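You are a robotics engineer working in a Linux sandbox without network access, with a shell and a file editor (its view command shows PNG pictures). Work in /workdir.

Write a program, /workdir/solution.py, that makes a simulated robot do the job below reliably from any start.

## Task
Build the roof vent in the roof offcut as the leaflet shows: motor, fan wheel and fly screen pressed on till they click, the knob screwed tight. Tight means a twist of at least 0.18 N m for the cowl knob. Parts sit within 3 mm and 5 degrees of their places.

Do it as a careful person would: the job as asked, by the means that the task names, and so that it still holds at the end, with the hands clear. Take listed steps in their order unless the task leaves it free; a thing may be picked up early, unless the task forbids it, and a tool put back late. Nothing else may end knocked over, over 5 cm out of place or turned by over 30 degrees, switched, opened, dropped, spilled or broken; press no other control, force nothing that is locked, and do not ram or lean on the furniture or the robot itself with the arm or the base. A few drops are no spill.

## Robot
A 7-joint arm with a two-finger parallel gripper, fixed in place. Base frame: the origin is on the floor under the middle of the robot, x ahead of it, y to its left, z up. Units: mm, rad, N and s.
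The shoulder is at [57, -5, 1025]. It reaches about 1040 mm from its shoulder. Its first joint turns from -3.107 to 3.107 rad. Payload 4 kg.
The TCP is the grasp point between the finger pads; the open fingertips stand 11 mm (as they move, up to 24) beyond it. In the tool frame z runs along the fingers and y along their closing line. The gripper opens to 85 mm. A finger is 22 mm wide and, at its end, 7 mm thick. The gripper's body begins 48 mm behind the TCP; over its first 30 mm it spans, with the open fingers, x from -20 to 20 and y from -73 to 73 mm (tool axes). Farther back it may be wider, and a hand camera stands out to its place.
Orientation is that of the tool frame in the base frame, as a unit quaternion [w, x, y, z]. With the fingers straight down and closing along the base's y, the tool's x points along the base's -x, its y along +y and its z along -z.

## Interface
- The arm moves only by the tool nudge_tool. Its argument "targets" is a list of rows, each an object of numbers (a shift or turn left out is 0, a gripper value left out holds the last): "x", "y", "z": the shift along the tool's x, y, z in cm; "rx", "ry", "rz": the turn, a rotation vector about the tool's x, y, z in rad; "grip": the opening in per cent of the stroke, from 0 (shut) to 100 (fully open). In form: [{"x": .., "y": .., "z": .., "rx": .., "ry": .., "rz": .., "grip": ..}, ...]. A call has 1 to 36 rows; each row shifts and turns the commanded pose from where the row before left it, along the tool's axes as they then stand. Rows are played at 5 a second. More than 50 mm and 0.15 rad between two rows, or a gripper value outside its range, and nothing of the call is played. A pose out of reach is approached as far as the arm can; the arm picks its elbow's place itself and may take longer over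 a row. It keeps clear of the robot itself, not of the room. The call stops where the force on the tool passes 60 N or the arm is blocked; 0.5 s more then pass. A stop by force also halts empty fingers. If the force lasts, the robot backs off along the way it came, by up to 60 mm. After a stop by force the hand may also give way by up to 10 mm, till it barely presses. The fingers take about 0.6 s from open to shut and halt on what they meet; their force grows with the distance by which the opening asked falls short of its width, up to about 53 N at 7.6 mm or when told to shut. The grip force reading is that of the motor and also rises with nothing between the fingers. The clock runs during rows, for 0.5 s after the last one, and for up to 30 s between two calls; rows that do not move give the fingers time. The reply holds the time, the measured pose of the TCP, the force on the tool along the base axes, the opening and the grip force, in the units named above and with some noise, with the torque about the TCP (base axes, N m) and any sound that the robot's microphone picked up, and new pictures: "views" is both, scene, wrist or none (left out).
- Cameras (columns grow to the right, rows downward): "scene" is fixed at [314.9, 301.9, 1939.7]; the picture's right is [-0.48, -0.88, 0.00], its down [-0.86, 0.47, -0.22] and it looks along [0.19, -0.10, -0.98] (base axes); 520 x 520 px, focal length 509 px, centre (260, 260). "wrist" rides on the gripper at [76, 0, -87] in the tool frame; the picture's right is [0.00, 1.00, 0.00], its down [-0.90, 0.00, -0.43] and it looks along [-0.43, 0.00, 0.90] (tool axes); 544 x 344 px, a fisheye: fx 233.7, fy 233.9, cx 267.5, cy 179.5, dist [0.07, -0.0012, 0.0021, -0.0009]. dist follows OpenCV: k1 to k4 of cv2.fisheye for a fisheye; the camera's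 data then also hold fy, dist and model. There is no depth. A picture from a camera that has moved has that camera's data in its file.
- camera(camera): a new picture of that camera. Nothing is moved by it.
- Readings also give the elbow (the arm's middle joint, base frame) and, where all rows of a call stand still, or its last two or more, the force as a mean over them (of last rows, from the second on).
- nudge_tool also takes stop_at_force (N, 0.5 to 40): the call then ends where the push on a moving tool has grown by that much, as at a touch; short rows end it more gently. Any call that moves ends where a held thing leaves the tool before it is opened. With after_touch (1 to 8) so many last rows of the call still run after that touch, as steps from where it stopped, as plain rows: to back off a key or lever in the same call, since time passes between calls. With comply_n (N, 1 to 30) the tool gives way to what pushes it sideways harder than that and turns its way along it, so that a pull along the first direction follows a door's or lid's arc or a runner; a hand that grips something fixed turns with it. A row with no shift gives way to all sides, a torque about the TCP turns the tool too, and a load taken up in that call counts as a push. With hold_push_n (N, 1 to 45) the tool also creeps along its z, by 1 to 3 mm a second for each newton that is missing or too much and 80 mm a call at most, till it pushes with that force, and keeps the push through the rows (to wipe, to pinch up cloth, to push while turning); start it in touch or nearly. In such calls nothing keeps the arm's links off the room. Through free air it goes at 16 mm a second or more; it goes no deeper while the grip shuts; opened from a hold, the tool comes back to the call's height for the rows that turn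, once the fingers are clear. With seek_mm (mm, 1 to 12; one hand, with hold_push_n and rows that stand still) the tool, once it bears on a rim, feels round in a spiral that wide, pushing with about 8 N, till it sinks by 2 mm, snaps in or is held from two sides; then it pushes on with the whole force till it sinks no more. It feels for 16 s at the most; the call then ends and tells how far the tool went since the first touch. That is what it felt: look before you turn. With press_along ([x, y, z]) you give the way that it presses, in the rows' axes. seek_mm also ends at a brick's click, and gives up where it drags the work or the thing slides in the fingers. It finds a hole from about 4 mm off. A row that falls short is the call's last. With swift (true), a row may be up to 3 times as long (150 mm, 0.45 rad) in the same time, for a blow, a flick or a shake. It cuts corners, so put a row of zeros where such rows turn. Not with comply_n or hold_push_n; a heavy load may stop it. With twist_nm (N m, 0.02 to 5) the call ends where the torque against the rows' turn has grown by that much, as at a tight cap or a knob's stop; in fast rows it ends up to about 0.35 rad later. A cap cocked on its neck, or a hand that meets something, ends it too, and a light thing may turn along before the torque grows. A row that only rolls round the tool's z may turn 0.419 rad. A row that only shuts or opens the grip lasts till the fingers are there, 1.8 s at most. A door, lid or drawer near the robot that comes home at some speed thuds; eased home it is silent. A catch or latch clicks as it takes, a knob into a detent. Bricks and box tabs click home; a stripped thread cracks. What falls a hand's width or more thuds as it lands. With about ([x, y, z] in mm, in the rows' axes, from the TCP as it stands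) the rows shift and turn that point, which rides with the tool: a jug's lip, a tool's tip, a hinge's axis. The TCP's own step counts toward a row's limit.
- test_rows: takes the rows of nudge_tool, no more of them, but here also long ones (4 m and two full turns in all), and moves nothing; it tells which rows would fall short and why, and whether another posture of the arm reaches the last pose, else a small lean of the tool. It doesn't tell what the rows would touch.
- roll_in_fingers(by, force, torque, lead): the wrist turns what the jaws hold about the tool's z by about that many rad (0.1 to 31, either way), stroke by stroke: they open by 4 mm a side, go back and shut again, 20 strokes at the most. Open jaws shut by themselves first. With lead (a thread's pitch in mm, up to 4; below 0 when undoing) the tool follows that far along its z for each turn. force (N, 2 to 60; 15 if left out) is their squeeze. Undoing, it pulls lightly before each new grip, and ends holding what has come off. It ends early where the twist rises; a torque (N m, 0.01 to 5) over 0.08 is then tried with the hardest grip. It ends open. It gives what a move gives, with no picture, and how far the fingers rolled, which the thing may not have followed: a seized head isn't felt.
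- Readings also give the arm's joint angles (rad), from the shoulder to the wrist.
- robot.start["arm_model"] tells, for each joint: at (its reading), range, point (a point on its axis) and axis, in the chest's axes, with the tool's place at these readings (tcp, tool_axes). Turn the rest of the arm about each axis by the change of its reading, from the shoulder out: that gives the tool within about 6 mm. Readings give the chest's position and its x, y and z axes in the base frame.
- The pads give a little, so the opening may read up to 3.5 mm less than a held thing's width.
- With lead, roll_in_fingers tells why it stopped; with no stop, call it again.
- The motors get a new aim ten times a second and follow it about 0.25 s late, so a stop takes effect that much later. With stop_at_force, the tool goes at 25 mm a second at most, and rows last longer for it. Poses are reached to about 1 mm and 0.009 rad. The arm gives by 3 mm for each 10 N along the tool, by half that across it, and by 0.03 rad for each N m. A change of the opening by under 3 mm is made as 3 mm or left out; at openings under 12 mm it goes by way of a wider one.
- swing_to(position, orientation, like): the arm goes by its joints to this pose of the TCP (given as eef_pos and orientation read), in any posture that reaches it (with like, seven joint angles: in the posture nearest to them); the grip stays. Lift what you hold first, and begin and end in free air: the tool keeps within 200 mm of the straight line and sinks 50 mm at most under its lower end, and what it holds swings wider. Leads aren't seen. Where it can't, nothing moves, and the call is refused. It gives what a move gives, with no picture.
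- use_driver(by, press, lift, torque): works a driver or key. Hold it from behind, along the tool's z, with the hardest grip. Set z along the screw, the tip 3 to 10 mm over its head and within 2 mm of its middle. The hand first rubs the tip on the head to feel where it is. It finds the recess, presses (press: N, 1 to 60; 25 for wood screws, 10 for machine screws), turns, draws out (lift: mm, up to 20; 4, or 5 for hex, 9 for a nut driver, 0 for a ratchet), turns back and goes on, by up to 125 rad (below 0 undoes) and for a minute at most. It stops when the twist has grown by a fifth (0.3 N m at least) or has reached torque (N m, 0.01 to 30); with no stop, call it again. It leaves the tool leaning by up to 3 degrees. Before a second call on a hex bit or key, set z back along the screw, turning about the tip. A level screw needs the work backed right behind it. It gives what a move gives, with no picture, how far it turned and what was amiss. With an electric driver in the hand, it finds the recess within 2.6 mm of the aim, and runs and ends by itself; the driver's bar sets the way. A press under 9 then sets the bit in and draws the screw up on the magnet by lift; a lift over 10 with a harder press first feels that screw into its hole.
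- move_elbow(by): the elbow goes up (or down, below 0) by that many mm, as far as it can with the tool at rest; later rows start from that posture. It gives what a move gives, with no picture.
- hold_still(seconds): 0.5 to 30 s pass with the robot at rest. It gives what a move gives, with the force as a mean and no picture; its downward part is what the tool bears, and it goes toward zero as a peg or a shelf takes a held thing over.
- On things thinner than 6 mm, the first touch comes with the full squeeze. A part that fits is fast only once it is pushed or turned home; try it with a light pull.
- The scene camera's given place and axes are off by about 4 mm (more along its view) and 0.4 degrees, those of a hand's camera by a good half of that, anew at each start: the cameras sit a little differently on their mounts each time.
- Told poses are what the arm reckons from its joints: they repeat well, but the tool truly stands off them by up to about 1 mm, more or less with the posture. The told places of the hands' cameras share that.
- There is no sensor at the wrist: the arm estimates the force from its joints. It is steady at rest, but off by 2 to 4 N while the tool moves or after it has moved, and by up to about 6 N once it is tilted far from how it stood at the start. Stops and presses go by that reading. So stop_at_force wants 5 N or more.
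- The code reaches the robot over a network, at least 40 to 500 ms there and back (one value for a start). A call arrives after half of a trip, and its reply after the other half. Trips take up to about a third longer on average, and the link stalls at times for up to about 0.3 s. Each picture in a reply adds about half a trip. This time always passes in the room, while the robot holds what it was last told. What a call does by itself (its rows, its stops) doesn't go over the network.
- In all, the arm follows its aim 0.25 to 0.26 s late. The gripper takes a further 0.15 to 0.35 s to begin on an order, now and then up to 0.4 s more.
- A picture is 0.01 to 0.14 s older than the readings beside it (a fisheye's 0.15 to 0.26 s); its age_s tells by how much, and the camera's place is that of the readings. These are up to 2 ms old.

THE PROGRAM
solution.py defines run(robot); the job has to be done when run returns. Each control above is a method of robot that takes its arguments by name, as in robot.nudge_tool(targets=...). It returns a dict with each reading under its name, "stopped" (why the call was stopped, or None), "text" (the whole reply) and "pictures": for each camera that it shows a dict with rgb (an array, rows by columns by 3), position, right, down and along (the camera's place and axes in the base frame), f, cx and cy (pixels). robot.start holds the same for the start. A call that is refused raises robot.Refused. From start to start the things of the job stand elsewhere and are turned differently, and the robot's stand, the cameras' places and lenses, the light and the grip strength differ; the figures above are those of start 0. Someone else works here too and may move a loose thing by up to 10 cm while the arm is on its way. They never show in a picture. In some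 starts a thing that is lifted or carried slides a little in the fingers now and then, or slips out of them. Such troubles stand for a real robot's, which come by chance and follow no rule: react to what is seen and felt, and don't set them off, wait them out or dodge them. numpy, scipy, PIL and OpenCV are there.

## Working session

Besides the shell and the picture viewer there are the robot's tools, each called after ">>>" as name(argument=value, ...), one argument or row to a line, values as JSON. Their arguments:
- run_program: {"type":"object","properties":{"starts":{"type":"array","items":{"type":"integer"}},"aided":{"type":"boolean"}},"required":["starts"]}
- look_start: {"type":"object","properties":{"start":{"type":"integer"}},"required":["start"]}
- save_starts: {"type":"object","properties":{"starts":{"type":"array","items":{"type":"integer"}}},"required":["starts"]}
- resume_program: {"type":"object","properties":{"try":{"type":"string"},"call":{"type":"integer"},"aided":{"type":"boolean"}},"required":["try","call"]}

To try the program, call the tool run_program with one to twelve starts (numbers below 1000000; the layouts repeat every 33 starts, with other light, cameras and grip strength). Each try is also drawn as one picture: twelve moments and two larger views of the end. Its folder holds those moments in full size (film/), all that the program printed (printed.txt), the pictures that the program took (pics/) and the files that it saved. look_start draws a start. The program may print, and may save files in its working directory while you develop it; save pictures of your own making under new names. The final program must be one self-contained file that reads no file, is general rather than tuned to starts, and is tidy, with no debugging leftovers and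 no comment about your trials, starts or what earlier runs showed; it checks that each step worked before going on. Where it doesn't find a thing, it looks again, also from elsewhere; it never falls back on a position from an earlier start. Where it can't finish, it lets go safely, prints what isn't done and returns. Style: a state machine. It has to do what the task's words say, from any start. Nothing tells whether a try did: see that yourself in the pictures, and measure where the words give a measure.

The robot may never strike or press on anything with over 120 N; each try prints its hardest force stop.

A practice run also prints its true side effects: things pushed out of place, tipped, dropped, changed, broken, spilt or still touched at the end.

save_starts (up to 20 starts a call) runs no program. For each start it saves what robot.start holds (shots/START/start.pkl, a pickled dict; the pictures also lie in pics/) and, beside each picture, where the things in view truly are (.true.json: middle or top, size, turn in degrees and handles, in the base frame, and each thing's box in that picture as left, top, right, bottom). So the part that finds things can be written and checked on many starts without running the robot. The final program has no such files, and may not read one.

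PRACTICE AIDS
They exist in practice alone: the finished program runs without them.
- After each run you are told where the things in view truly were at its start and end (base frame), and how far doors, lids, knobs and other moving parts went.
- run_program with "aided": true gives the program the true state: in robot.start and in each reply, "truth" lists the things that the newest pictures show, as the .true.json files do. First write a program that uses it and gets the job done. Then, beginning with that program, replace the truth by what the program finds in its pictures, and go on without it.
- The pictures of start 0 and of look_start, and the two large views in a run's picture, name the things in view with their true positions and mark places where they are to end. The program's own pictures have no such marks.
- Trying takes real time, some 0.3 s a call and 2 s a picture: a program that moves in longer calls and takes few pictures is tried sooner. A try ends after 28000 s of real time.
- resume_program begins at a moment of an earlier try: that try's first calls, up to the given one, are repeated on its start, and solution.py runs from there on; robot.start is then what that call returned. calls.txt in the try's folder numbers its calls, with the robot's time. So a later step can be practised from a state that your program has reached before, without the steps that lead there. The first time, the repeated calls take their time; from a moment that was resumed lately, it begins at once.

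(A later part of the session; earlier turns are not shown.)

```bash
cd /workdir; grep -v '^      \[\|    cpu' runs/015_start0/printed.txt | cut -c1-170 | grep -v 'fit roof' | head -150
```

```text
== unwind  t0 call 0
== survey  t10 call 3
    thing roof offcut c[662.2 204.  865.5] yaw -0.1 tilt 0.0
    thing leaflet c[798.8 133.3 978.6] yaw -0.1 tilt 0.0
    thing vent cowl c[701.6 -50.3 866. ] yaw 0.0 tilt 0.0 | true [700.0, -50.0, 870.0] yaw -90.0 tilt 0 err [ 1.6 -0.3 -4. ]
    thing fan wheel c[489.6  52.  856.5] yaw 0.9 tilt 0.0 | true [492.0, 48.0, 861.0] yaw -179.0 tilt 0 err [-2.4  4.  -4.5]
    thing square seal c[536.6 538.  849.3] yaw 40.7 tilt 0.0 | true [538.0, 534.0, 854.0] yaw -139.0 tilt 0 err [-1.4  4.  -4.7]
    thing cowl knob c[ 669.4 -172.1  854. ] yaw 0.0 tilt 0.0 | true [670.0, -170.0, 859.0] yaw 87.0 tilt 0 err [-0.6 -2.1 -5. ]
    thing vent body c[728.1 450.4 871.4] yaw 85.8 tilt 0.0 | true [730.0, 446.0, 876.0] yaw -4.0 tilt 0 err [-1.9  4.4 -4.6]
    thing fly screen c[461.9 -95.1 881.5] yaw 0.0 tilt 0.0 | true [464.0, -100.0, 886.0] yaw 158.0 tilt 0 err [-2.1  4.9 -4.5]
    thing fan motor c[497.8 356.8 859.5] yaw -106.1 tilt 90.0 | true [500.0, 353.0, 864.0] yaw -106.0 tilt 90 err [-2.2  3.8 -4.5]
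== calibrate  t12 call 6
    mount [-0.82  0.28  0.84] [-4.36 -2.72 -0.55] level 849.5629315309927
== next_part  t52 call 19
== approach square seal t52 call 19
    fit square seal sup 1.00/86 c[537.  533.7 853.3] yaw 40.7 tilt 0.0 | true [538.0, 534.0, 854.0] yaw -139.0 tilt 0 err [-1.  -0.3 -0.7]
    plan pick [575. 485. 876.] lean 0.15 span 680 q[ 0.8  1.   0.   0.8  0.   1.2 -0. ]
    plan put [661. 138. 916.] lean 0.15 span 605 q[ 0.2  0.7  0.   1.2  0.   1.  -0.3]
== reach square seal t58 call 22
    fit square seal sup 1.00/78 c[537.1 533.9 853.3] yaw 40.8 tilt 0.0 | true [538.0, 534.0, 854.0] yaw -139.0 tilt 0 err [-0.9 -0.1 -0.7]
    fit square seal sup 1.00/74 c[537.  534.  853.3] yaw 40.8 tilt 0.0 | true [538.0, 534.0, 854.0] yaw -139.0 tilt 0 err [-1.  -0.  -0.7]
== grasp square seal t63 call 27
    fit square seal sup 1.00/63 c[536.6 534.  874. ] yaw 40.9 tilt 0.0 | true [538.0, 534.0, 874.0] yaw -139.0 tilt 0 err [-1.4 -0.   0. ]
== carry square seal t69 call 32
== align square seal t73 call 33
    fit square seal sup 0.94/63 c[662.8 199.6 903.3] yaw -0.1 tilt 0.2 | true [664.0, 199.0, 904.0] yaw 180.0 tilt 0 err [-1.2  0.6 -0.7]
    fit square seal sup 0.92/65 c[664.5 201.8 898.2] yaw -0.2 tilt 0.4 | true [665.0, 201.0, 899.0] yaw 180.0 tilt 0 err [-0.5  0.8 -0.8]
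== set_down square seal t78 call 38
== inspect square seal t82 call 41
    fit square seal sup 0.96/90 c[663.8 201.  893.3] yaw 0.2 tilt 0.0 | true [665.0, 200.0, 894.0] yaw -180.0 tilt 0 err [-1.2  1.  -0.7]
    fit square seal sup 0.96/89 c[663.9 201.  893.3] yaw 0.2 tilt 0.2 | true [665.0, 200.0, 894.0] yaw -180.0 tilt 0 err [-1.1  1.  -0.7]
== next_part square seal t85 call 44
== approach vent body t85 call 44
    fit vent body sup 0.99/156 c[728.5 446.8 875.4] yaw 85.9 tilt 0.0 | true [730.0, 446.0, 876.0] yaw -4.0 tilt 0 err [-1.5  0.8 -0.6]
    plan pick [747. 399. 902.] lean 0.50 span 663 q[ 0.5  1.   0.   0.9  0.1  0.8 -0.1]
    plan put [685. 154. 934.] lean 0.50 span 535 q[ 0.2  0.6  0.   1.5 -0.3  0.6  0.6]
== reach vent body t90 call 47
    fit vent body sup 0.94/137 c[728.3 446.9 875.4] yaw 85.9 tilt 0.0 | true [730.0, 446.0, 876.0] yaw -4.0 tilt 0 err [-1.7  0.9 -0.6]
    fit vent body sup 0.94/127 c[728.4 446.7 875.4] yaw 85.9 tilt 0.0 | true [730.0, 446.0, 876.0] yaw -4.0 tilt 0 err [-1.6  0.7 -0.6]
== grasp vent body t97 call 52
    fit vent body sup 0.72/122 c[728.3 447.6 894.7] yaw 86.2 tilt 0.1 | true [729.0, 446.0, 897.0] yaw -3.0 tilt 1 err [-0.7  1.6 -2.3]
    fit vent body sup 0.96/125 c[728.3 446.5 896.2] yaw 87.2 tilt 1.2 | true [729.0, 446.0, 897.0] yaw -3.0 tilt 1 err [-0.7  0.5 -0.8]
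    fit vent body sup 0.96/125 c[728.3 446.5 896.2] yaw 87.2 tilt 1.2 | true [729.0, 446.0, 897.0] yaw -3.0 tilt 1 err [-0.7  0.5 -0.8]
== carry vent body t103 call 57
== align vent body t108 call 58
    fit vent body sup 0.94/126 c[663.  200.6 932.9] yaw 90.0 tilt 0.4 | true [664.0, 200.0, 933.0] yaw 0.0 tilt 1 err [-1.   0.6 -0.1]
    fit vent body sup 0.94/126 c[664.4 200.5 929.4] yaw 90.1 tilt 0.2 | true [666.0, 200.0, 929.0] yaw 0.0 tilt 0 err [-1.6  0.5  0.4]
== set_down vent body t111 call 62
== inspect vent body t117 call 65
    fit vent body sup 0.97/176 c[663.6 200.2 907.4] yaw 89.8 tilt 0.0 | true [665.0, 200.0, 908.0] yaw 0.0 tilt 0 err [-1.4  0.2 -0.6]
    fit vent body sup 0.97/176 c[663.6 200.2 907.3] yaw 89.8 tilt 0.2 | true [665.0, 200.0, 908.0] yaw 0.0 tilt 0 err [-1.4  0.2 -0.7]
== next_part vent body t121 call 68
== approach fan motor t121 call 68
    fit fan motor sup 0.89/57 c[497.9 352.5 863.6] yaw -106.8 tilt 90.0 | true [500.0, 353.0, 864.0] yaw -106.0 tilt 90 err [-2.1 -0.5 -0.4]
    plan pick [496. 346. 876.] lean 0.78 span 404 q[ 0.4  0.6  0.   2.  -1.6  0.6  2.4]
    plan put [495. 370. 877.] lean 0.79 span 676 q[1.  1.1 0.  0.8 0.6 1.7 0.9]
== reach fan motor t126 call 71
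    fit fan motor sup 0.71/86 c[498.3 353.2 863.6] yaw -107.4 tilt 90.0 | true [500.0, 353.0, 864.0] yaw -106.0 tilt 90 err [-1.7  0.2 -0.4]
    fit fan motor sup 0.76/85 c[498.3 353.4 863.6] yaw -105.5 tilt 90.0 | true [500.0, 353.0, 864.0] yaw -106.0 tilt 90 err [-1.7  0.4 -0.4]
== grasp fan motor t138 call 77
    fit fan motor sup 0.78/69 c[497.5 354.  883.5] yaw -105.1 tilt 90.0 | true [499.0, 354.0, 884.0] yaw 165.0 tilt 90 err [-1.5  0.  -0.5]
    fit fan motor sup 0.73/73 c[497.4 354.2 882.8] yaw -105.3 tilt 91.4 | true [499.0, 354.0, 884.0] yaw 165.0 tilt 90 err [-1.6  0.2 -1.2]
    fit fan motor sup 0.71/66 c[497.4 354.3 882.7] yaw -105.4 tilt 92.1 | true [499.0, 354.0, 884.0] yaw 165.0 tilt 90 err [-1.6  0.3 -1.3]
== carry fan motor t143 call 81
    fit fan motor sup 0.86/70 c[499.9 357.7 891. ] yaw -67.5 tilt 0.4 | true [501.0, 358.0, 891.0] yaw 114.0 tilt 0 err [-1.1 -0.3  0. ]
    fit fan motor sup 0.91/66 c[500.  358.  890.9] yaw -69.3 tilt 2.0 | true [501.0, 358.0, 891.0] yaw 114.0 tilt 0 err [-1.  -0.  -0.1]
    fit fan motor sup 0.82/57 c[502.9 350.6 888.6] yaw -67.2 tilt 3.0 | true [501.0, 358.0, 891.0] yaw 114.0 tilt 0 err [ 1.9 -7.4 -2.4]
== approach fan motor t155 call 87
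    fit fan motor sup 0.86/85 c[499.8 360.1 870.6] yaw -67.5 tilt 0.0 | true [501.0, 359.0, 871.0] yaw 114.0 tilt 0 err [-1.2  1.1 -0.4]
    plan pick [500. 360. 889.] lean 0.00 span 594 q[ 0.7  0.7  0.   1.3 -0.   1.1 -0. ]
    plan put [664. 200. 927.] lean 0.00 span 670 q[ 0.3  0.9  0.   0.9 -0.   1.4 -0.1]
== reach fan motor t160 call 90
    fit fan motor sup 0.88/86 c[499.6 359.9 870.6] yaw -67.5 tilt 0.0 | true [501.0, 359.0, 871.0] yaw 114.0 tilt 0 err [-1.4  0.9 -0.4]
    fit fan motor sup 0.73/86 c[499.6 359.9 870.6] yaw -67.5 tilt 0.0 | true [501.0, 359.0, 871.0] yaw 114.0 tilt 0 err [-1.4  0.9 -0.4]
== grasp fan motor t166 call 95
    fit fan motor sup 0.89/75 c[499.  359.7 890.4] yaw -67.4 tilt 0.0 | true [500.0, 360.0, 891.0] yaw 114.0 tilt 0 err [-1.  -0.3 -0.6]
== carry fan motor t172 call 100
== align fan motor t176 call 101
    fit fan motor sup 0.71/75 c[663.6 199.9 965. ] yaw -90.3 tilt 0.3 | true [665.0, 199.0, 966.0] yaw 91.0 tilt 0 err [-1.4  0.9 -1. ]
    fit fan motor sup 0.81/75 c[664.2 200.1 965.2] yaw -90.2 tilt 2.5 | true [665.0, 199.0, 966.0] yaw 91.0 tilt 0 err [-0.8  1.1 -0.8]
    fit fan motor sup 0.81/75 c[664.3 200.1 965.3] yaw -90.2 tilt 2.6 | true [665.0, 199.0, 966.0] yaw 91.0 tilt 0 err [-0.7  1.1 -0.7]
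    fit fan motor sup 0.82/76 c[662.2 200.7 927.9] yaw -90.1 tilt 0.0 | true [664.0, 200.0, 929.0] yaw 91.0 tilt 0 err [-1.8  0.7 -1.1]
    fit fan motor sup 0.83/75 c[663.9 201.2 929.7] yaw -90.1 tilt 3.2 | true [664.0, 200.0, 929.0] yaw 91.0 tilt 0 err [-0.1  1.2  0.7]
    fit fan motor sup 0.83/75 c[664.  201.2 929.9] yaw -90.1 tilt 3.4 | true [664.0, 200.0, 929.0] yaw 91.0 tilt 0 err [-0.   1.2  0.9]
== set_down fan motor t180 call 105
== press fan motor t186 call 108
== inspect fan motor t202 call 122
    fit fan motor sup 0.76/85 c[663.8 200.9 907.6] yaw -90.1 tilt 0.0 | true [665.0, 200.0, 908.0] yaw 91.0 tilt 0 err [-1.2  0.9 -0.4]
    fit fan motor sup 0.81/85 c[664.2 201.  908.4] yaw -90.1 tilt 1.1 | true [665.0, 200.0, 908.0] yaw 91.0 tilt 0 err [-0.8  1.   0.4]
== next_part fan motor t205 call 125
== approach fan wheel t205 call 125
    fit fan wheel sup 0.99/96 c[490.9  48.3 860.6] yaw 0.7 tilt 0.0 | true [492.0, 48.0, 861.0] yaw -179.0 tilt 0 err [-1.1  0.3 -0.4]
    plan pick [491.  48. 885.] lean 0.00 span 466 q[ 0.1  0.5  0.   1.8 -0.   0.9 -0.1]
    plan put [663. 201. 956.] lean 0.00 span 680 q[ 0.3  0.9  0.   0.8 -0.   1.5  0.1]
== reach fan wheel t210 call 128
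    fit fan wheel sup 0.94/79 c[490.9  48.1 860.6] yaw 0.6 tilt 0.0 | true [492.0, 48.0, 861.0] yaw -179.0 tilt 0 err [-1.1  0.1 -0.4]
    fit fan wheel sup 0.81/72 c[490.8  47.9 860.6] yaw 0.5 tilt 0.0 | true [492.0, 48.0, 861.0] yaw -179.0 tilt 0 err [-1.2 -0.1 -0.4]
== grasp fan wheel t216 call 133
    fit fan wheel sup 0.94/65 c[490.8  47.8 881.3] yaw 0.8 tilt 0.0 | true [492.0, 47.0, 882.0] yaw -179.0 tilt 0 err [-1.2  0.8 -0.7]
== carry fan wheel t222 call 138
== align fan wheel t226 call 139
    fit fan wheel sup 0.86/65 c[662.8 201.3 953.3] yaw 22.2 tilt 0.1 | true [664.0, 201.0, 954.0] yaw -158.0 tilt 0 err [-1.2  0.3 -0.7]
    fit fan wheel sup 0.91/65 c[663.3 201.4 954.2] yaw 22.3 tilt 0.7 | true [664.0, 201.0, 954.0] yaw -158.0 tilt 0 err [-0.7  0.4  0.2]
    fit fan wheel sup 0.91/65 c[663.3 201.4 954.2] yaw 22.3 tilt 0.7 | true [664.0, 201.0, 954.0] yaw -158.0 tilt 0 err [-0.7  0.4  0.2]
    fit fan wheel sup 0.83/65 c[664.  200.6 945.6] yaw 22.1 tilt 0.1 | true [665.0, 200.0, 946.0] yaw -158.0 tilt 0 err [-1.   0.6 -0.4]
    fit fan wheel sup 0.92/65 c[664.5 200.7 946.7] yaw 22.1 tilt 0.5 | true [665.0, 200.0, 946.0] yaw -158.0 tilt 0 err [-0.5  0.7  0.7]
    fit fan wheel sup 0.92/65 c[664.4 200.7 946.7] yaw 22.1 tilt 0.6 | true [665.0, 200.0, 946.0] yaw -158.0 tilt 0 err [-0.6  0.7  0.7]
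== set_down fan wheel t232 call 145
== press fan wheel t237 call 148
== inspect fan wheel t252 call 161
    fit fan wheel sup 0.96/96 c[664.  200.6 930.1] yaw 22.3 tilt 0.0 | true [665.0, 200.0, 930.0] yaw -157.0 tilt 0 err [-1.   0.6  0.1]
    fit fan wheel sup 0.97/96 c[664.5 200.8 931.2] yaw 22.3 tilt 0.4 | true [665.0, 200.0, 930.0] yaw -157.0 tilt 0 err [-0.5  0.8  1.2]
== next_part fan wheel t255 call 164
== approach fly screen t255 call 164
    fit fly screen sup 0.95/82 c[463.3 -99.1 885.6] yaw 0.0 tilt 0.0 | true [464.0, -100.0, 886.0] yaw 158.0 tilt 0 err [-0.7  0.9 -0.4]
    plan pick [463. -99. 904.] lean 0.00 span 456 q[-0.2  0.4  0.   1.8 -0.   0.9 -0. ]
    plan put [663. 200. 981.] lean 0.00 span 689 q[ 0.3  0.9  0.   0.7 -0.   1.6 -0.2]
== reach fly screen t261 call 167
    fit fly screen sup 0.94/72 c[463.1 -99.4 885.6] yaw 0.0 tilt 0.0 | true [464.0, -100.0, 886.0] yaw 158.0 tilt 0 err [-0.9  0.6 -0.4]
    fit fly screen sup 0.84/56 c[463.7 -99.2 885.6] yaw 0.0 tilt 0.0 | true [464.0, -100.0, 886.0] yaw 158.0 tilt 0 err [-0.3  0.8 -0.4]
== grasp fly screen t268 call 172
    fit fly screen sup 0.80/55 c[463.4 -98.9 905.9] yaw 0.1 tilt 0.1 | true [464.0, -100.0, 906.0] yaw 158.0 tilt 0 err [-0.6  1.1 -0.1]
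    fit fly screen sup 0.85/55 c[463.5 -98.9 905.4] yaw 0.1 tilt 1.2 | true [464.0, -100.0, 906.0] yaw 158.0 tilt 0 err [-0.5  1.1 -0.6]
    fit fly screen sup 0.85/54 c[463.7 -98.9 905.4] yaw 0.1 tilt 2.1 | true [464.0, -100.0, 906.0] yaw 158.0 tilt 0 err [-0.3  1.1 -0.6]
== carry fly screen t272 call 176
== align fly screen t278 call 177
    fit fly screen sup 0.89/55 c[663.2 201.  988.5] yaw 22.3 tilt 0.3 | true [664.0, 201.0, 989.0] yaw -180.0 tilt 0 err [-0.8  0.  -0.5]
    fit fly screen sup 0.91/55 c[663.4 200.3 976.4] yaw 22.7 tilt 0.3 | true [664.0, 200.0, 977.0] yaw -179.0 tilt 0 err [-0.6  0.3 -0.6]
== set_down fly screen t283 call 183
== press fly screen t288 call 186
== inspect fly screen t304 call 198
    fit fly screen sup 0.76/82 c[663.3 200.  961.6] yaw 22.7 tilt 0.0 | true [664.0, 199.0, 962.0] yaw -179.0 tilt 0 err [-0.7  1.  -0.4]
    fit fly screen sup 0.84/82 c[662.8 200.3 960.7] yaw 22.7 tilt 1.1 | true [664.0, 199.0, 962.0] yaw -179.0 tilt 0 err [-1.2  1.3 -1.3]
== next_part fly screen t306 call 201
== approach vent cowl t306 call 201
    fit vent cowl sup 1.00/66 c[698.7 -49.  870.1] yaw 0.0 tilt 0.0 | true [700.0, -50.0, 870.0] yaw -90.0 tilt 0 err [-1.3  1.   0.1]
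    plan pick [696. -49. 903.] lean 0.15 span 620 q[-0.1  0.8  0.   1.1 -0.   1.1  0.1]
    plan put [661. 199. 999.] lean 0.15 span 651 q[ 0.3  0.7  0.   1.  -0.   1.3  0.1]
== reach vent cowl t312 call 204
    fit vent cowl sup 1.00/59 c[698.8 -49.2 870.1] yaw 0.0 tilt 0.0 | true [700.0, -50.0, 870.0] yaw -90.0 tilt 0 err [-1.2  0.8  0.1]
    fit vent cowl sup 1.00/49 c[698.7 -49.2 870.1] yaw 0.0 tilt 0.0 | true [700.0, -50.0, 870.0] yaw -90.0 tilt 0 err [-1.3  0.8  0.1]
== grasp vent cowl t317 call 209
    fit vent cowl sup 0.94/50 c[698.8 -49.4 890.9] yaw 0.0 tilt 0.1 | true [700.0, -50.0, 891.0] yaw -90.0 tilt 0 err [-1.2  0.6 -0.1]
== carry vent cowl t323 call 214
== align vent cowl t328 call 215
    fit vent cowl sup 0.98/50 c[ 664.3  199.6 1028.2] yaw 22.2 tilt 0.2 | true [666.0, 199.0, 1029.0] yaw -68.0 tilt 0 err [-1.7  0.6 -0.8]
    fit vent cowl sup 0.94/50 c[ 663.2  200.  1000.2] yaw 22.2 tilt 0.2 | true [664.0, 199.0, 1000.0] yaw -68.0 tilt 0 err [-0.8  1.   0.2]
== set_down vent cowl t331 call 219
== inspect vent cowl t338 call 222
    fit vent cowl sup 0.95/66 c[663.5 199.7 966.1] yaw 22.7 tilt 0.0 | true [665.0, 199.0, 967.0] yaw -67.0 tilt 0 err [-1.5  0.7 -0.9]
```

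View /workdir/runs/015_start0/film.png

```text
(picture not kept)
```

```bash
cd /workdir; sed -n '/== approach fan motor/,$p' runs/015_start2/printed.txt | grep -v '    cpu\|fit roof\|picture v' | sed 's/stopped in row \([0-9]*\): the force on the tool changed.*/TOUCH \1/; s/\[.mean force[^]]*\][^]]*\]$//' | cut -c1-185 | head -110
```

```text
== approach fan motor t136 call 69
      [70] t138 nudge 1 g50  p[666.6, 150.3, 994.3] F[0.1, 0.4, 1.0] gap 50.3 q[0.3, 0.8, 0.2, 0.8, -0.1, 1.6, 0.1]  
      [71] t141 nudge 12  p[483.8, 39.4, 958.6] F[0.8, 0.3, 1.0] gap 50.3 q[0.3, 0.4, 0.3, 1.7, -0.1, 1.1, 0.1]  
    fit fan motor sup 0.77/86 c[482.8  43.1 865.8] yaw 73.9 tilt 90.0 | true [481.0, 43.0, 864.0] yaw 73.0 tilt 90 err [1.8 0.1 1.8]
    plan pick [484.  47. 880.] lean 0.60 span 530 q[0.4 0.7 0.  1.6 0.5 1.3 0.6]
    plan put [653. 144. 876.] lean 0.97 span 361 q[ 0.1  0.7  0.   2.2  0.3 -0.7 -0.1]
== reach fan motor t141 call 72
      [73] t147 nudge 15  p[483.7, 47.1, 912.5] F[-0.9, -0.4, 1.9] gap 50.3 q[0.5, 0.7, 0.1, 1.5, 0.4, 1.4, 0.7]  
    fit fan motor sup 0.60/86 c[482.8  42.9 865.8] yaw 74.0 tilt 90.0 | true [481.0, 43.0, 864.0] yaw 73.0 tilt 90 err [ 1.8 -0.1  1.8]
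      [75] t149 nudge 2  p[483.8, 45.8, 910.0] F[-1.1, -0.2, 1.9] gap 50.3 q[0.5, 0.7, 0.1, 1.5, 0.4, 1.4, 0.7]  
      [76] t151 nudge 6 {'stop_at_force': 9} p[483.5, 46.6, 881.6] F[0.0, 0.9, 1.2] gap 50.3 q[0.5, 0.7, 0.1, 1.6, 0.4, 1.3, 0.7]  
    fit fan motor sup 0.69/84 c[483.8  41.8 865.8] yaw 71.5 tilt 90.0 | true [481.0, 43.0, 864.0] yaw 73.0 tilt 90 err [ 2.8 -1.2  1.8]
== grasp fan motor t151 call 77
      [78] t152 nudge 2  p[485.9, 44.8, 878.8] F[-1.5, 0.0, -0.9] gap 50.3 q[0.5, 0.7, 0.1, 1.5, 0.4, 1.3, 0.7]  
      [79] t154 nudge 2  p[484.5, 45.6, 880.2] F[-1.0, 0.1, -0.3] gap 50.3 q[0.5, 0.7, 0.1, 1.5, 0.4, 1.3, 0.7]  
      [80] t155 nudge 1 g0  p[484.5, 45.6, 880.2] F[-1.1, 0.1, -0.3] gap 28.1 q[0.5, 0.7, 0.1, 1.5, 0.4, 1.3, 0.7]  
      [81] t157 nudge 4  p[485.0, 45.2, 900.0] F[0.6, 0.1, -1.0] gap 28.1 q[0.5, 0.7, 0.1, 1.5, 0.4, 1.4, 0.7]  
    fit fan motor sup 0.75/75 c[484.4  41.6 885.4] yaw 71.9 tilt 89.8 | true [483.0, 41.0, 884.0] yaw -19.0 tilt 90 err [1.4 0.6 1.4]
    fit fan motor sup 0.82/77 c[485.3  44.  886.4] yaw 71.9 tilt 88.5 | true [483.0, 41.0, 884.0] yaw -19.0 tilt 90 err [2.3 3.  2.4]
    fit fan motor sup 0.82/77 c[484.6  41.7 885. ] yaw 71.9 tilt 92.0 | true [483.0, 41.0, 884.0] yaw -19.0 tilt 90 err [1.6 0.7 1. ]
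== carry fan motor t157 call 82
      [83] t163 nudge 19  p[652.1, 144.8, 932.3] F[-0.3, 0.1, 0.2] gap 28.1 q[-0.5, 0.8, -1.0, 2.1, -0.6, -0.6, 1.1]  
      [84] t166 move_  {'by': 67.21910875853087} p[652.5, 144.1, 932.6] F[0.4, 1.9, -0.6] gap 28.1 q[-0.1, 0.6, -0.4, 2.1, 0.1, -0.5, 0.2]  
== align fan motor t166 call 84
    fit fan motor sup 0.77/77 c[666.7 149.2 929.6] yaw 21.1 tilt 0.8 | true [666.0, 149.0, 927.0] yaw -156.0 tilt 1 err [0.7 0.2 2.6]
    fit fan motor sup 0.74/77 c[666.7 149.  929.3] yaw 23.1 tilt 1.9 | true [666.0, 149.0, 927.0] yaw -156.0 tilt 1 err [ 0.7 -0.   2.3]
    fit fan motor sup 0.83/52 c[670.9 150.9 924. ] yaw 22.1 tilt 16.3 | true [666.0, 149.0, 927.0] yaw -156.0 tilt 1 err [ 4.9  1.9 -3. ]
      [86] t168 nudge 3  p[651.9, 144.5, 932.5] F[-2.1, 1.4, -1.5] gap 28.1 q[-0.1, 0.6, -0.4, 2.1, 0.1, -0.5, 0.2]  
    fit fan motor sup 0.73/77 c[666.  149.7 929.5] yaw 22.1 tilt 0.1 | true [665.0, 150.0, 927.0] yaw -156.0 tilt 0 err [ 1.  -0.3  2.5]
    fit fan motor sup 0.70/77 c[666.3 149.8 928.6] yaw 22.0 tilt 0.7 | true [665.0, 150.0, 927.0] yaw -156.0 tilt 0 err [ 1.3 -0.2  1.6]
    fit fan motor sup 0.79/52 c[670.3 151.5 923.3] yaw 22.8 tilt 16.3 | true [665.0, 150.0, 927.0] yaw -156.0 tilt 0 err [ 5.3  1.5 -3.7]
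      [88] t170 nudge 2  p[652.0, 144.6, 932.3] F[-3.5, 1.0, 3.4] gap 28.1 q[-0.1, 0.6, -0.4, 2.1, 0.1, -0.5, 0.2]  
      [89] t172 nudge 2  p[652.0, 144.6, 932.6] F[-1.1, 1.8, 4.8] gap 28.1 q[-0.1, 0.6, -0.4, 2.1, 0.1, -0.5, 0.2]  
      [90] t173 nudge 2  p[652.0, 144.5, 932.3] F[-1.9, 1.5, 9.7] gap 28.1 q[-0.1, 0.6, -0.4, 2.1, 0.1, -0.5, 0.2]  
== set_down fan motor t173 call 90
      [91] t174 nudge 13 {'stop_at_force': 6} p[651.9, 144.4, 932.3] F[-0.2, 0.8, 0.8] gap 28.1 q[-0.1, 0.6, -0.4, 2.1, 0.1, -0.5, 0.2] TOUCH 4
      [92] t176 nudge 13 {'stop_at_force': 9} p[651.5, 144.3, 932.3] F[-0.4, 1.2, 2.4] gap 28.1 q[-0.1, 0.6, -0.4, 2.1, 0.1, -0.5, 0.2] TOUCH 5
      [93] t194 nudge 5 {'hold_push_n': 10, 'seek_mm': 4} p[651.1, 146.3, 932.5] F[2.6, 3.5, 6.7] gap 28.1 q[-0.0, 0.6, -0.3, 2.1, -0.1, -0.5, 0.2]  ['mean force: [0.61, 1.3, 7.34]', 't
      [94] t196 nudge 5 {'hold_push_n': 2} p[649.7, 145.0, 932.7] F[1.3, 2.9, 1.6] gap 28.1 q[-0.0, 0.5, -0.3, 2.1, -0.0, -0.5, 0.2]  
      [95] t197 nudge 2  p[648.9, 144.3, 933.2] F[0.8, 2.8, 0.7] gap 28.1 q[-0.0, 0.5, -0.3, 2.1, -0.0, -0.5, 0.2]  
fan motor: it did not go down onto its seat
== align fan motor t197 call 95
    fit fan motor sup 0.72/76 c[663.6 148.  930.3] yaw 19.9 tilt 1.3 | true [662.0, 148.0, 928.0] yaw -160.0 tilt 1 err [ 1.6 -0.   2.3]
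    fit fan motor sup 0.85/78 c[663.4 148.  930.2] yaw 18.8 tilt 2.1 | true [662.0, 148.0, 928.0] yaw -160.0 tilt 1 err [1.4 0.  2.2]
    fit fan motor sup 0.78/54 c[667.9 149.5 924.3] yaw 19.3 tilt 16.1 | true [662.0, 148.0, 928.0] yaw -160.0 tilt 1 err [ 5.9  1.5 -3.7]
      [97] t199 nudge 3  p[649.8, 146.5, 933.4] F[-2.5, 1.8, 1.6] gap 28.1 q[-0.0, 0.6, -0.3, 2.1, -0.0, -0.5, 0.2]  
    fit fan motor sup 0.81/77 c[664.5 150.3 930.7] yaw 15.5 tilt 1.7 | true [663.0, 150.0, 928.0] yaw -160.0 tilt 1 err [1.5 0.3 2.7]
    fit fan motor sup 0.78/77 c[664.6 150.4 930.2] yaw 16.2 tilt 2.2 | true [663.0, 150.0, 928.0] yaw -160.0 tilt 1 err [1.6 0.4 2.2]
    fit fan motor sup 0.75/53 c[669.1 152.  924.1] yaw 17.3 tilt 16.6 | true [663.0, 150.0, 928.0] yaw -160.0 tilt 1 err [ 6.1  2.  -3.9]
      [99] t202 nudge 3  p[651.4, 145.4, 933.0] F[-2.0, 1.2, 2.4] gap 28.1 q[-0.0, 0.5, -0.3, 2.1, -0.1, -0.5, 0.2]  
    fit fan motor sup 0.77/77 c[666.4 149.3 930.6] yaw 17.5 tilt 0.1 | true [665.0, 150.0, 928.0] yaw -160.0 tilt 1 err [ 1.4 -0.7  2.6]
    fit fan motor sup 0.74/78 c[666.5 149.3 930.1] yaw 18.4 tilt 1.8 | true [665.0, 150.0, 928.0] yaw -160.0 tilt 1 err [ 1.5 -0.7  2.1]
    fit fan motor sup 0.83/54 c[670.8 150.9 924.7] yaw 16.0 tilt 16.7 | true [665.0, 150.0, 928.0] yaw -160.0 tilt 1 err [ 5.8  0.9 -3.3]
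      [101] t204 nudge 2  p[651.5, 145.5, 932.9] F[-3.5, 0.8, 6.5] gap 28.1 q[-0.0, 0.6, -0.3, 2.1, -0.0, -0.5, 0.2]  
      [102] t205 nudge 2  p[651.7, 145.6, 933.0] F[-4.3, 0.3, 11.8] gap 28.1 q[-0.0, 0.6, -0.3, 2.1, -0.0, -0.5, 0.2]  
      [103] t206 nudge 2  p[651.7, 145.7, 932.7] F[-5.8, -0.9, 16.8] gap 28.1 q[-0.0, 0.6, -0.3, 2.1, -0.0, -0.5, 0.2]  
== set_down fan motor t206 call 103
      [104] t208 nudge 14 {'stop_at_force': 6} p[651.5, 146.3, 932.6] F[-0.7, 1.3, -0.8] gap 28.1 q[0.0, 0.5, -0.3, 2.1, -0.1, -0.5, 0.2] TOUCH 3
      [105] t210 nudge 14 {'stop_at_force': 9} p[651.5, 146.2, 932.5] F[-0.1, 1.4, 0.4] gap 28.1 q[0.0, 0.5, -0.3, 2.1, -0.1, -0.5, 0.2] TOUCH 5
      [106] t227 nudge 5 {'hold_push_n': 10, 'seek_mm': 4} p[654.1, 150.7, 931.8] F[-1.6, 3.0, 7.6] gap 28.1 q[-0.0, 0.6, -0.3, 2.1, 0.1, -0.5, 0.2]  ['mean force: [0.8, 2.4, 6.98]', 't
      [107] t229 nudge 5 {'hold_push_n': 2} p[653.8, 150.4, 931.9] F[0.0, 3.8, 1.8] gap 28.1 q[-0.1, 0.6, -0.3, 2.1, 0.1, -0.5, 0.2]  
      [108] t230 nudge 2  p[653.2, 149.4, 934.1] F[-1.1, 1.9, 0.0] gap 28.1 q[-0.1, 0.6, -0.3, 2.1, 0.1, -0.5, 0.2]  
fan motor: it did not go down onto its seat
== align fan motor t230 call 108
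    fit fan motor sup 0.73/77 c[667.7 154.2 931.4] yaw 21.3 tilt 0.5 | true [667.0, 154.0, 929.0] yaw -156.0 tilt 1 err [0.7 0.2 2.4]
    fit fan motor sup 0.69/77 c[668.4 154.3 930.1] yaw 22.1 tilt 1.0 | true [667.0, 154.0, 929.0] yaw -156.0 tilt 1 err [1.4 0.3 1.1]
    fit fan motor sup 0.79/53 c[672.2 156.  925. ] yaw 21.4 tilt 16.4 | true [667.0, 154.0, 929.0] yaw -156.0 tilt 1 err [ 5.2  2.  -4. ]
      [110] t233 nudge 3  p[651.7, 145.2, 933.3] F[-0.7, 1.4, 2.5] gap 28.1 q[-0.1, 0.6, -0.3, 2.1, 0.1, -0.5, 0.2]  
    fit fan motor sup 0.77/77 c[666.  150.  930.4] yaw 20.7 tilt 0.2 | true [665.0, 150.0, 928.0] yaw -156.0 tilt 0 err [1.  0.  2.4]
    fit fan motor sup 0.70/76 c[666.6 150.2 929. ] yaw 21.2 tilt 0.2 | true [665.0, 150.0, 928.0] yaw -156.0 tilt 0 err [1.6 0.2 1. ]
    fit fan motor sup 0.86/51 c[670.6 152.  923.4] yaw 19.6 tilt 16.7 | true [665.0, 150.0, 928.0] yaw -156.0 tilt 0 err [ 5.6  2.  -4.6]
      [112] t235 nudge 2  p[651.8, 145.3, 932.9] F[-1.1, 1.8, 8.0] gap 28.1 q[-0.1, 0.6, -0.3, 2.1, 0.1, -0.5, 0.2]  
      [113] t236 nudge 2  p[651.9, 145.3, 933.0] F[-1.7, 1.4, 11.2] gap 28.1 q[-0.1, 0.6, -0.3, 2.1, 0.1, -0.5, 0.2]  
      [114] t237 nudge 2  p[651.8, 145.1, 933.2] F[-1.1, 1.8, 16.8] gap 28.1 q[-0.1, 0.6, -0.3, 2.1, 0.1, -0.5, 0.2]  
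== set_down fan motor t237 call 114
      [115] t239 nudge 14 {'stop_at_force': 6} p[651.2, 144.7, 932.9] F[-3.6, 0.8, 0.9] gap 28.1 q[-0.1, 0.6, -0.3, 2.1, 0.1, -0.5, 0.2] TOUCH 4
      [116] t241 nudge 14 {'stop_at_force': 9} p[651.2, 144.4, 933.2] F[-2.0, 0.8, -0.2] gap 28.1 q[-0.1, 0.6, -0.3, 2.1, 0.1, -0.5, 0.2] TOUCH 5
      [117] t258 nudge 5 {'hold_push_n': 10, 'seek_mm': 4} p[651.9, 145.7, 932.9] F[-0.9, 0.7, 7.7] gap 28.1 q[0.0, 0.5, -0.2, 2.1, -0.1, -0.5, 0.2]  ['mean force: [-0.67, 1.49, 7.04]',
      [118] t260 nudge 5 {'hold_push_n': 2} p[651.9, 145.6, 933.0] F[0.6, 1.5, 2.2] gap 28.1 q[0.0, 0.5, -0.2, 2.1, -0.1, -0.5, 0.2]  
      [119] t261 nudge 2  p[651.3, 144.5, 933.3] F[-0.3, 0.4, -0.4] gap 28.1 q[0.0, 0.5, -0.2, 2.1, -0.1, -0.5, 0.2]  
fan motor: it did not go down onto its seat
== align fan motor t261 call 119
    fit fan motor sup 0.78/79 c[666.1 148.4 930.7] yaw 20.6 tilt 2.6 | true [665.0, 148.0, 928.0] yaw -160.0 tilt 2 err [1.1 0.4 2.7]
    fit fan motor sup 0.81/78 c[666.3 148.4 930.2] yaw 19.7 tilt 2.9 | true [665.0, 148.0, 928.0] yaw -160.0 tilt 2 err [1.3 0.4 2.2]
    fit fan motor sup 0.85/53 c[670.7 149.5 925.1] yaw 23.6 tilt 16.7 | true [665.0, 148.0, 928.0] yaw -160.0 tilt 2 err [ 5.7  1.5 -2.9]
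      [121] t264 nudge 3  p[651.4, 145.7, 932.8] F[-0.9, 0.5, 0.3] gap 28.1 q[-0.0, 0.6, -0.3, 2.1, -0.0, -0.5, 0.2]  
    fit fan motor sup 0.74/77 c[666.  149.7 930. ] yaw 15.9 tilt 1.3 | true [665.0, 150.0, 927.0] yaw -160.0 tilt 1 err [ 1.  -0.3  3. ]
    fit fan motor sup 0.69/77 c[666.5 149.9 928.9] yaw 16.6 tilt 1.0 | true [665.0, 150.0, 927.0] yaw -160.0 tilt 1 err [ 1.5 -0.1  1.9]
    fit fan motor sup 0.76/51 c[670.6 151.3 923.3] yaw 17.4 tilt 16.6 | true [665.0, 150.0, 927.0] yaw -160.0 tilt 1 err [ 5.6  1.3 -3.7]
      [123] t266 nudge 2  p[651.9, 145.5, 932.5] F[-0.6, -0.1, 3.3] gap 28.1 q[0.0, 0.6, -0.2, 2.1, -0.0, -0.5, 0.2]  
      [124] t267 nudge 2  p[651.9, 145.7, 932.5] F[-1.1, -2.0, 7.5] gap 28.1 q[0.0, 0.5, -0.2, 2.1, -0.0, -0.5, 0.2]  
      [125] t268 nudge 2  p[651.9, 145.8, 932.5] F[-1.3, -1.1, 10.1] gap 28.1 q[0.0, 0.5, -0.2, 2.1, -0.0, -0.5, 0.2]  
== set_down fan motor t268 call 125
      [126] t270 nudge 13 {'stop_at_force': 6} p[651.2, 146.3, 932.6] F[-0.4, -0.1, 0.8] gap 28.1 q[0.0, 0.5, -0.2, 2.1, -0.1, -0.5, 0.2] TOUCH 4
      [127] t272 nudge 13 {'stop_at_force': 9} p[651.1, 146.3, 932.6] F[0.5, -0.1, 0.5] gap 28.1 q[0.0, 0.5, -0.2, 2.1, -0.1, -0.5, 0.2] TOUCH 5
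      [128] t289 nudge 5 {'hold_push_n': 10, 'seek_mm': 4} p[652.4, 146.9, 932.6] F[-8.3, 5.3, 6.6] gap 28.1 q[0.1, 0.5, -0.2, 2.1, -0.1, -0.5, 0.2]  ['mean force: [-0.17, -0.11, 6.92]'
      [129] t291 nudge 5 {'hold_push_n': 2} p[652.3, 146.5, 932.6] F[-6.5, 5.2, 1.9] gap 28.1 q[0.1, 0.5, -0.2, 2.1, -0.1, -0.5, 0.2]  
      [130] t292 nudge 2  p[652.6, 145.8, 933.5] F[-5.0, 6.5, -1.0] gap 28.1 q[0.1, 0.5, -0.2, 2.1, -0.1, -0.5, 0.2]  
fan motor: it did not go down onto its seat
== align fan motor t292 call 130
    fit fan motor sup 0.74/77 c[667.6 148.9 930.8] yaw 15.2 tilt 0.5 | true [666.0, 149.0, 928.0] yaw -162.0 tilt 1 err [ 1.6 -0.1  2.8]
    fit fan motor sup 0.69/77 c[668.3 149.1 929.3] yaw 15.3 tilt 0.3 | true [666.0, 149.0, 928.0] yaw -162.0 tilt 1 err [2.3 0.1 1.3]
    fit fan motor sup 0.81/54 c[671.8 150.1 925.7] yaw 13.7 tilt 16.3 | true [666.0, 149.0, 928.0] yaw -162.0 tilt 1 err [ 5.8  1.1 -2.3]
      [132] t295 nudge 3  p[654.8, 142.2, 933.8] F[0.1, 0.8, 0.2] gap 28.1 q[0.1, 0.5, -0.2, 2.1, -0.1, -0.5, 0.2]  
    fit fan motor sup 0.77/78 c[669.8 145.  931.2] yaw 15.2 tilt 0.7 | true [669.0, 145.0, 928.0] yaw -163.0 tilt 0 err [0.8 0.  3.2]
    fit fan motor sup 0.83/77 c[669.8 145.1 930.9] yaw 15.2 tilt 1.7 | true [669.0, 145.0, 928.0] yaw -163.0 tilt 0 err [0.8 0.1 2.9]
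    fit fan motor sup 0.81/54 c[674.1 146.2 926.2] yaw 14.7 tilt 17.0 | true [669.0, 145.0, 928.0] yaw -163.0 tilt 0 err [ 5.1  1.2 -1.8]
      [134] t297 nudge 3  p[651.5, 146.2, 932.8] F[0.2, 2.2, -0.2] gap 28.1 q[0.1, 0.5, -0.2, 2.1, -0.1, -0.5, 0.2]  
    fit fan motor sup 0.77/77 c[666.4 149.3 930.1] yaw 14.2 tilt 0.3 | true [666.0, 150.0, 927.0] yaw -163.0 tilt 1 err [ 0.4 -0.7  3.1]
    fit fan motor sup 0.78/77 c[666.5 149.3 929.5] yaw 14.8 tilt 1.4 | true [666.0, 150.0, 927.0] yaw -163.0 tilt 1 err [ 0.5 -0.7  2.5]
```

```bash
cd /workdir; grep -v '^      \[\|    cpu\|    fit\|thing' runs/015_start3/printed.txt | cut -c1-150 | head -120
```

```text
== unwind  t0 call 0
== survey  t10 call 3
== calibrate  t12 call 6
    mount [-0.72 -1.29 -1.42] [0.37 0.74 1.63] level 850.062109443651
== next_part  t56 call 19
== approach square seal t56 call 19
    plan pick [567. 344. 875.] lean 0.00 span 633 q[ 0.6  0.9  0.   1.1 -0.   1.2 -0.3]
    plan put [715.  88. 915.] lean 0.00 span 690 q[ 0.1  1.   0.   0.7 -0.   1.5 -0.1]
== reach square seal t62 call 22
== grasp square seal t70 call 27
== carry square seal t75 call 31
== align square seal t80 call 32
== set_down square seal t84 call 36
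== inspect square seal t89 call 39
== next_part square seal t93 call 42
== approach vent body t93 call 42
    plan pick [813. 537. 899.] lean 0.95 span 686 q[ 0.5  1.2  0.   0.7 -0.8  0.4  0.9]
    plan put [700. 200. 931.] lean 0.95 span 428 q[ 0.3  0.6  0.   1.9 -0.2 -0.3  0.1]
== reach vent body t101 call 45
== grasp vent body t110 call 50
== carry vent body t117 call 55
== align vent body t123 call 56
== set_down vent body t127 call 60
== inspect vent body t134 call 63
== next_part vent body t140 call 66
== approach fan motor t140 call 66
    plan pick [683. 347. 878.] lean 0.25 span 706 q[ 0.6  1.1  0.   0.6  0.2  1.4 -1.3]
    plan put [597. 341. 878.] lean 0.25 span 646 q[ 0.4  0.9  0.   1.  -0.3  1.2  1.6]
== reach fan motor t146 call 69
== grasp fan motor t158 call 74
== carry fan motor t165 call 79
== approach fan motor t181 call 85
    plan pick [594. 353. 878.] lean 0.60 span 704 q[0.8 1.2 0.  0.6 0.5 1.7 1.1]
    plan put [585. 339. 875.] lean 0.97 span 378 q[ 0.7  0.7  0.   2.1 -0.4 -0.7  0.2]
== reach fan motor t187 call 88
== grasp fan motor t198 call 93
== carry fan motor t205 call 98
== approach fan motor t220 call 104
    plan pick [596. 344. 891.] lean 0.15 span 616 q[ 0.6  0.8  0.   1.2 -0.   1.   0.1]
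    plan put [713. 151. 929.] lean 0.15 span 658 q[ 0.2  0.9  0.   0.9 -0.   1.2  0. ]
== reach fan motor t225 call 107
== grasp fan motor t233 call 112
== carry fan motor t239 call 116
== align fan motor t244 call 117
== set_down fan motor t252 call 123
== press fan motor t259 call 126
== inspect fan motor t277 call 138
== next_part fan motor t280 call 141
== approach fan wheel t280 call 141
    plan pick [495. 167. 887.] lean 0.15 span 452 q[ 0.4  0.5  0.   1.8 -0.   0.7  0. ]
    plan put [712. 151. 958.] lean 0.15 span 668 q[ 0.2  0.8  0.   0.9 -0.   1.3  0. ]
== reach fan wheel t286 call 144
== grasp fan wheel t294 call 149
== carry fan wheel t301 call 154
== align fan wheel t305 call 155
== set_down fan wheel t313 call 161
== press fan wheel t319 call 164
== inspect fan wheel t340 call 179
== next_part fan wheel t344 call 182
== approach fly screen t344 call 182
    plan pick [ 548. -109.  906.] lean 0.15 span 491 q[-0.2  0.5  0.   1.7  0.   0.8 -0.1]
    plan put [712. 151. 983.] lean 0.15 span 677 q[ 0.2  0.8  0.   0.8  0.   1.4 -0.1]
== reach fly screen t350 call 185
== grasp fly screen t359 call 190
== carry fly screen t366 call 195
== align fly screen t371 call 196
== set_down fly screen t376 call 200
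== press fly screen t383 call 203
== inspect fly screen t400 call 214
== next_part fly screen t404 call 217
== approach vent cowl t404 call 217
    plan pick [ 736. -146.  904.] lean 0.15 span 671 q[-0.2  0.9  0.   0.8  0.   1.2 -0.1]
    plan put [ 713.  151. 1000.] lean 0.15 span 685 q[ 0.2  0.8  0.   0.8  0.   1.4 -0.1]
== reach vent cowl t410 call 220
== grasp vent cowl t417 call 225
== carry vent cowl t425 call 230
== align vent cowl t430 call 231
== set_down vent cowl t438 call 237
== inspect vent cowl t446 call 240
== next_part vent cowl t450 call 243
== approach cowl knob t450 call 243
    plan pick [ 495. -208.  877.] lean 0.15 span 464 q[-0.4  0.5  0.   1.8  0.   0.7 -0.1]
    plan put [ 714.  151. 1020.] lean 0.15 span 694 q[ 0.2  0.8  0.   0.7 -0.   1.5  0. ]
== reach cowl knob t457 call 246
== grasp cowl knob t464 call 251
== carry cowl knob t470 call 255
== align cowl knob t476 call 256
== set_down cowl knob t481 call 260
== screw cowl knob t496 call 265
screwed -17.700000000000045 False
== inspect cowl knob t631 call 271
cowl knob: it is not in its place
== approach cowl knob t639 call 274
    plan pick [ 707.  150. 1015.] lean 0.30 span 640 q[ 0.2  0.7  0.   1.  -0.   1.1  0. ]
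    plan put [ 711.  150. 1021.] lean 0.30 span 647 q[ 0.2  0.7  0.   1.  -0.   1.2  0. ]
== reach cowl knob t643 call 277
cowl knob: it has been moved
== recover cowl knob t650 call 282
== approach cowl knob t654 call 284
    plan pick [ 707.  150. 1015.] lean 0.30 span 640 q[ 0.2  0.7  0.   1.  -0.   1.1  0. ]
    plan put [ 711.  150. 1021.] lean 0.30 span 647 q[ 0.2  0.7  0.   1.  -0.   1.2  0. ]
== reach cowl knob t657 call 287
cowl knob: it has been moved
== recover cowl knob t664 call 292
== approach cowl knob t667 call 294
    plan pick [ 707.  150. 1015.] lean 0.30 span 640 q[ 0.2  0.7  0.   1.  -0.   1.1  0. ]
    plan put [ 711.  150. 1021.] lean 0.30 span 647 q[ 0.2  0.7  0.   1.  -0.   1.2  0. ]
== reach cowl knob t670 call 297
cowl knob: it has been moved
== recover cowl knob t677 call 302
== approach cowl knob t681 call 304
    plan pick [ 707.  150. 1015.] lean 0.30 span 640 q[ 0.2  0.7  0.   1.  -0.   1.1  0. ]
    plan put [ 711.  150. 1021.] lean 0.30 span 647 q[ 0.2  0.7  0.   1.  -0.   1.2  0. ]
== reach cowl knob t684 call 307
== grasp cowl knob t691 call 312
== carry cowl knob t698 call 317
== align cowl knob t701 call 318
== set_down cowl knob t709 call 324
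cowl knob: it did not go down onto its seat
== align cowl knob t734 call 329
```

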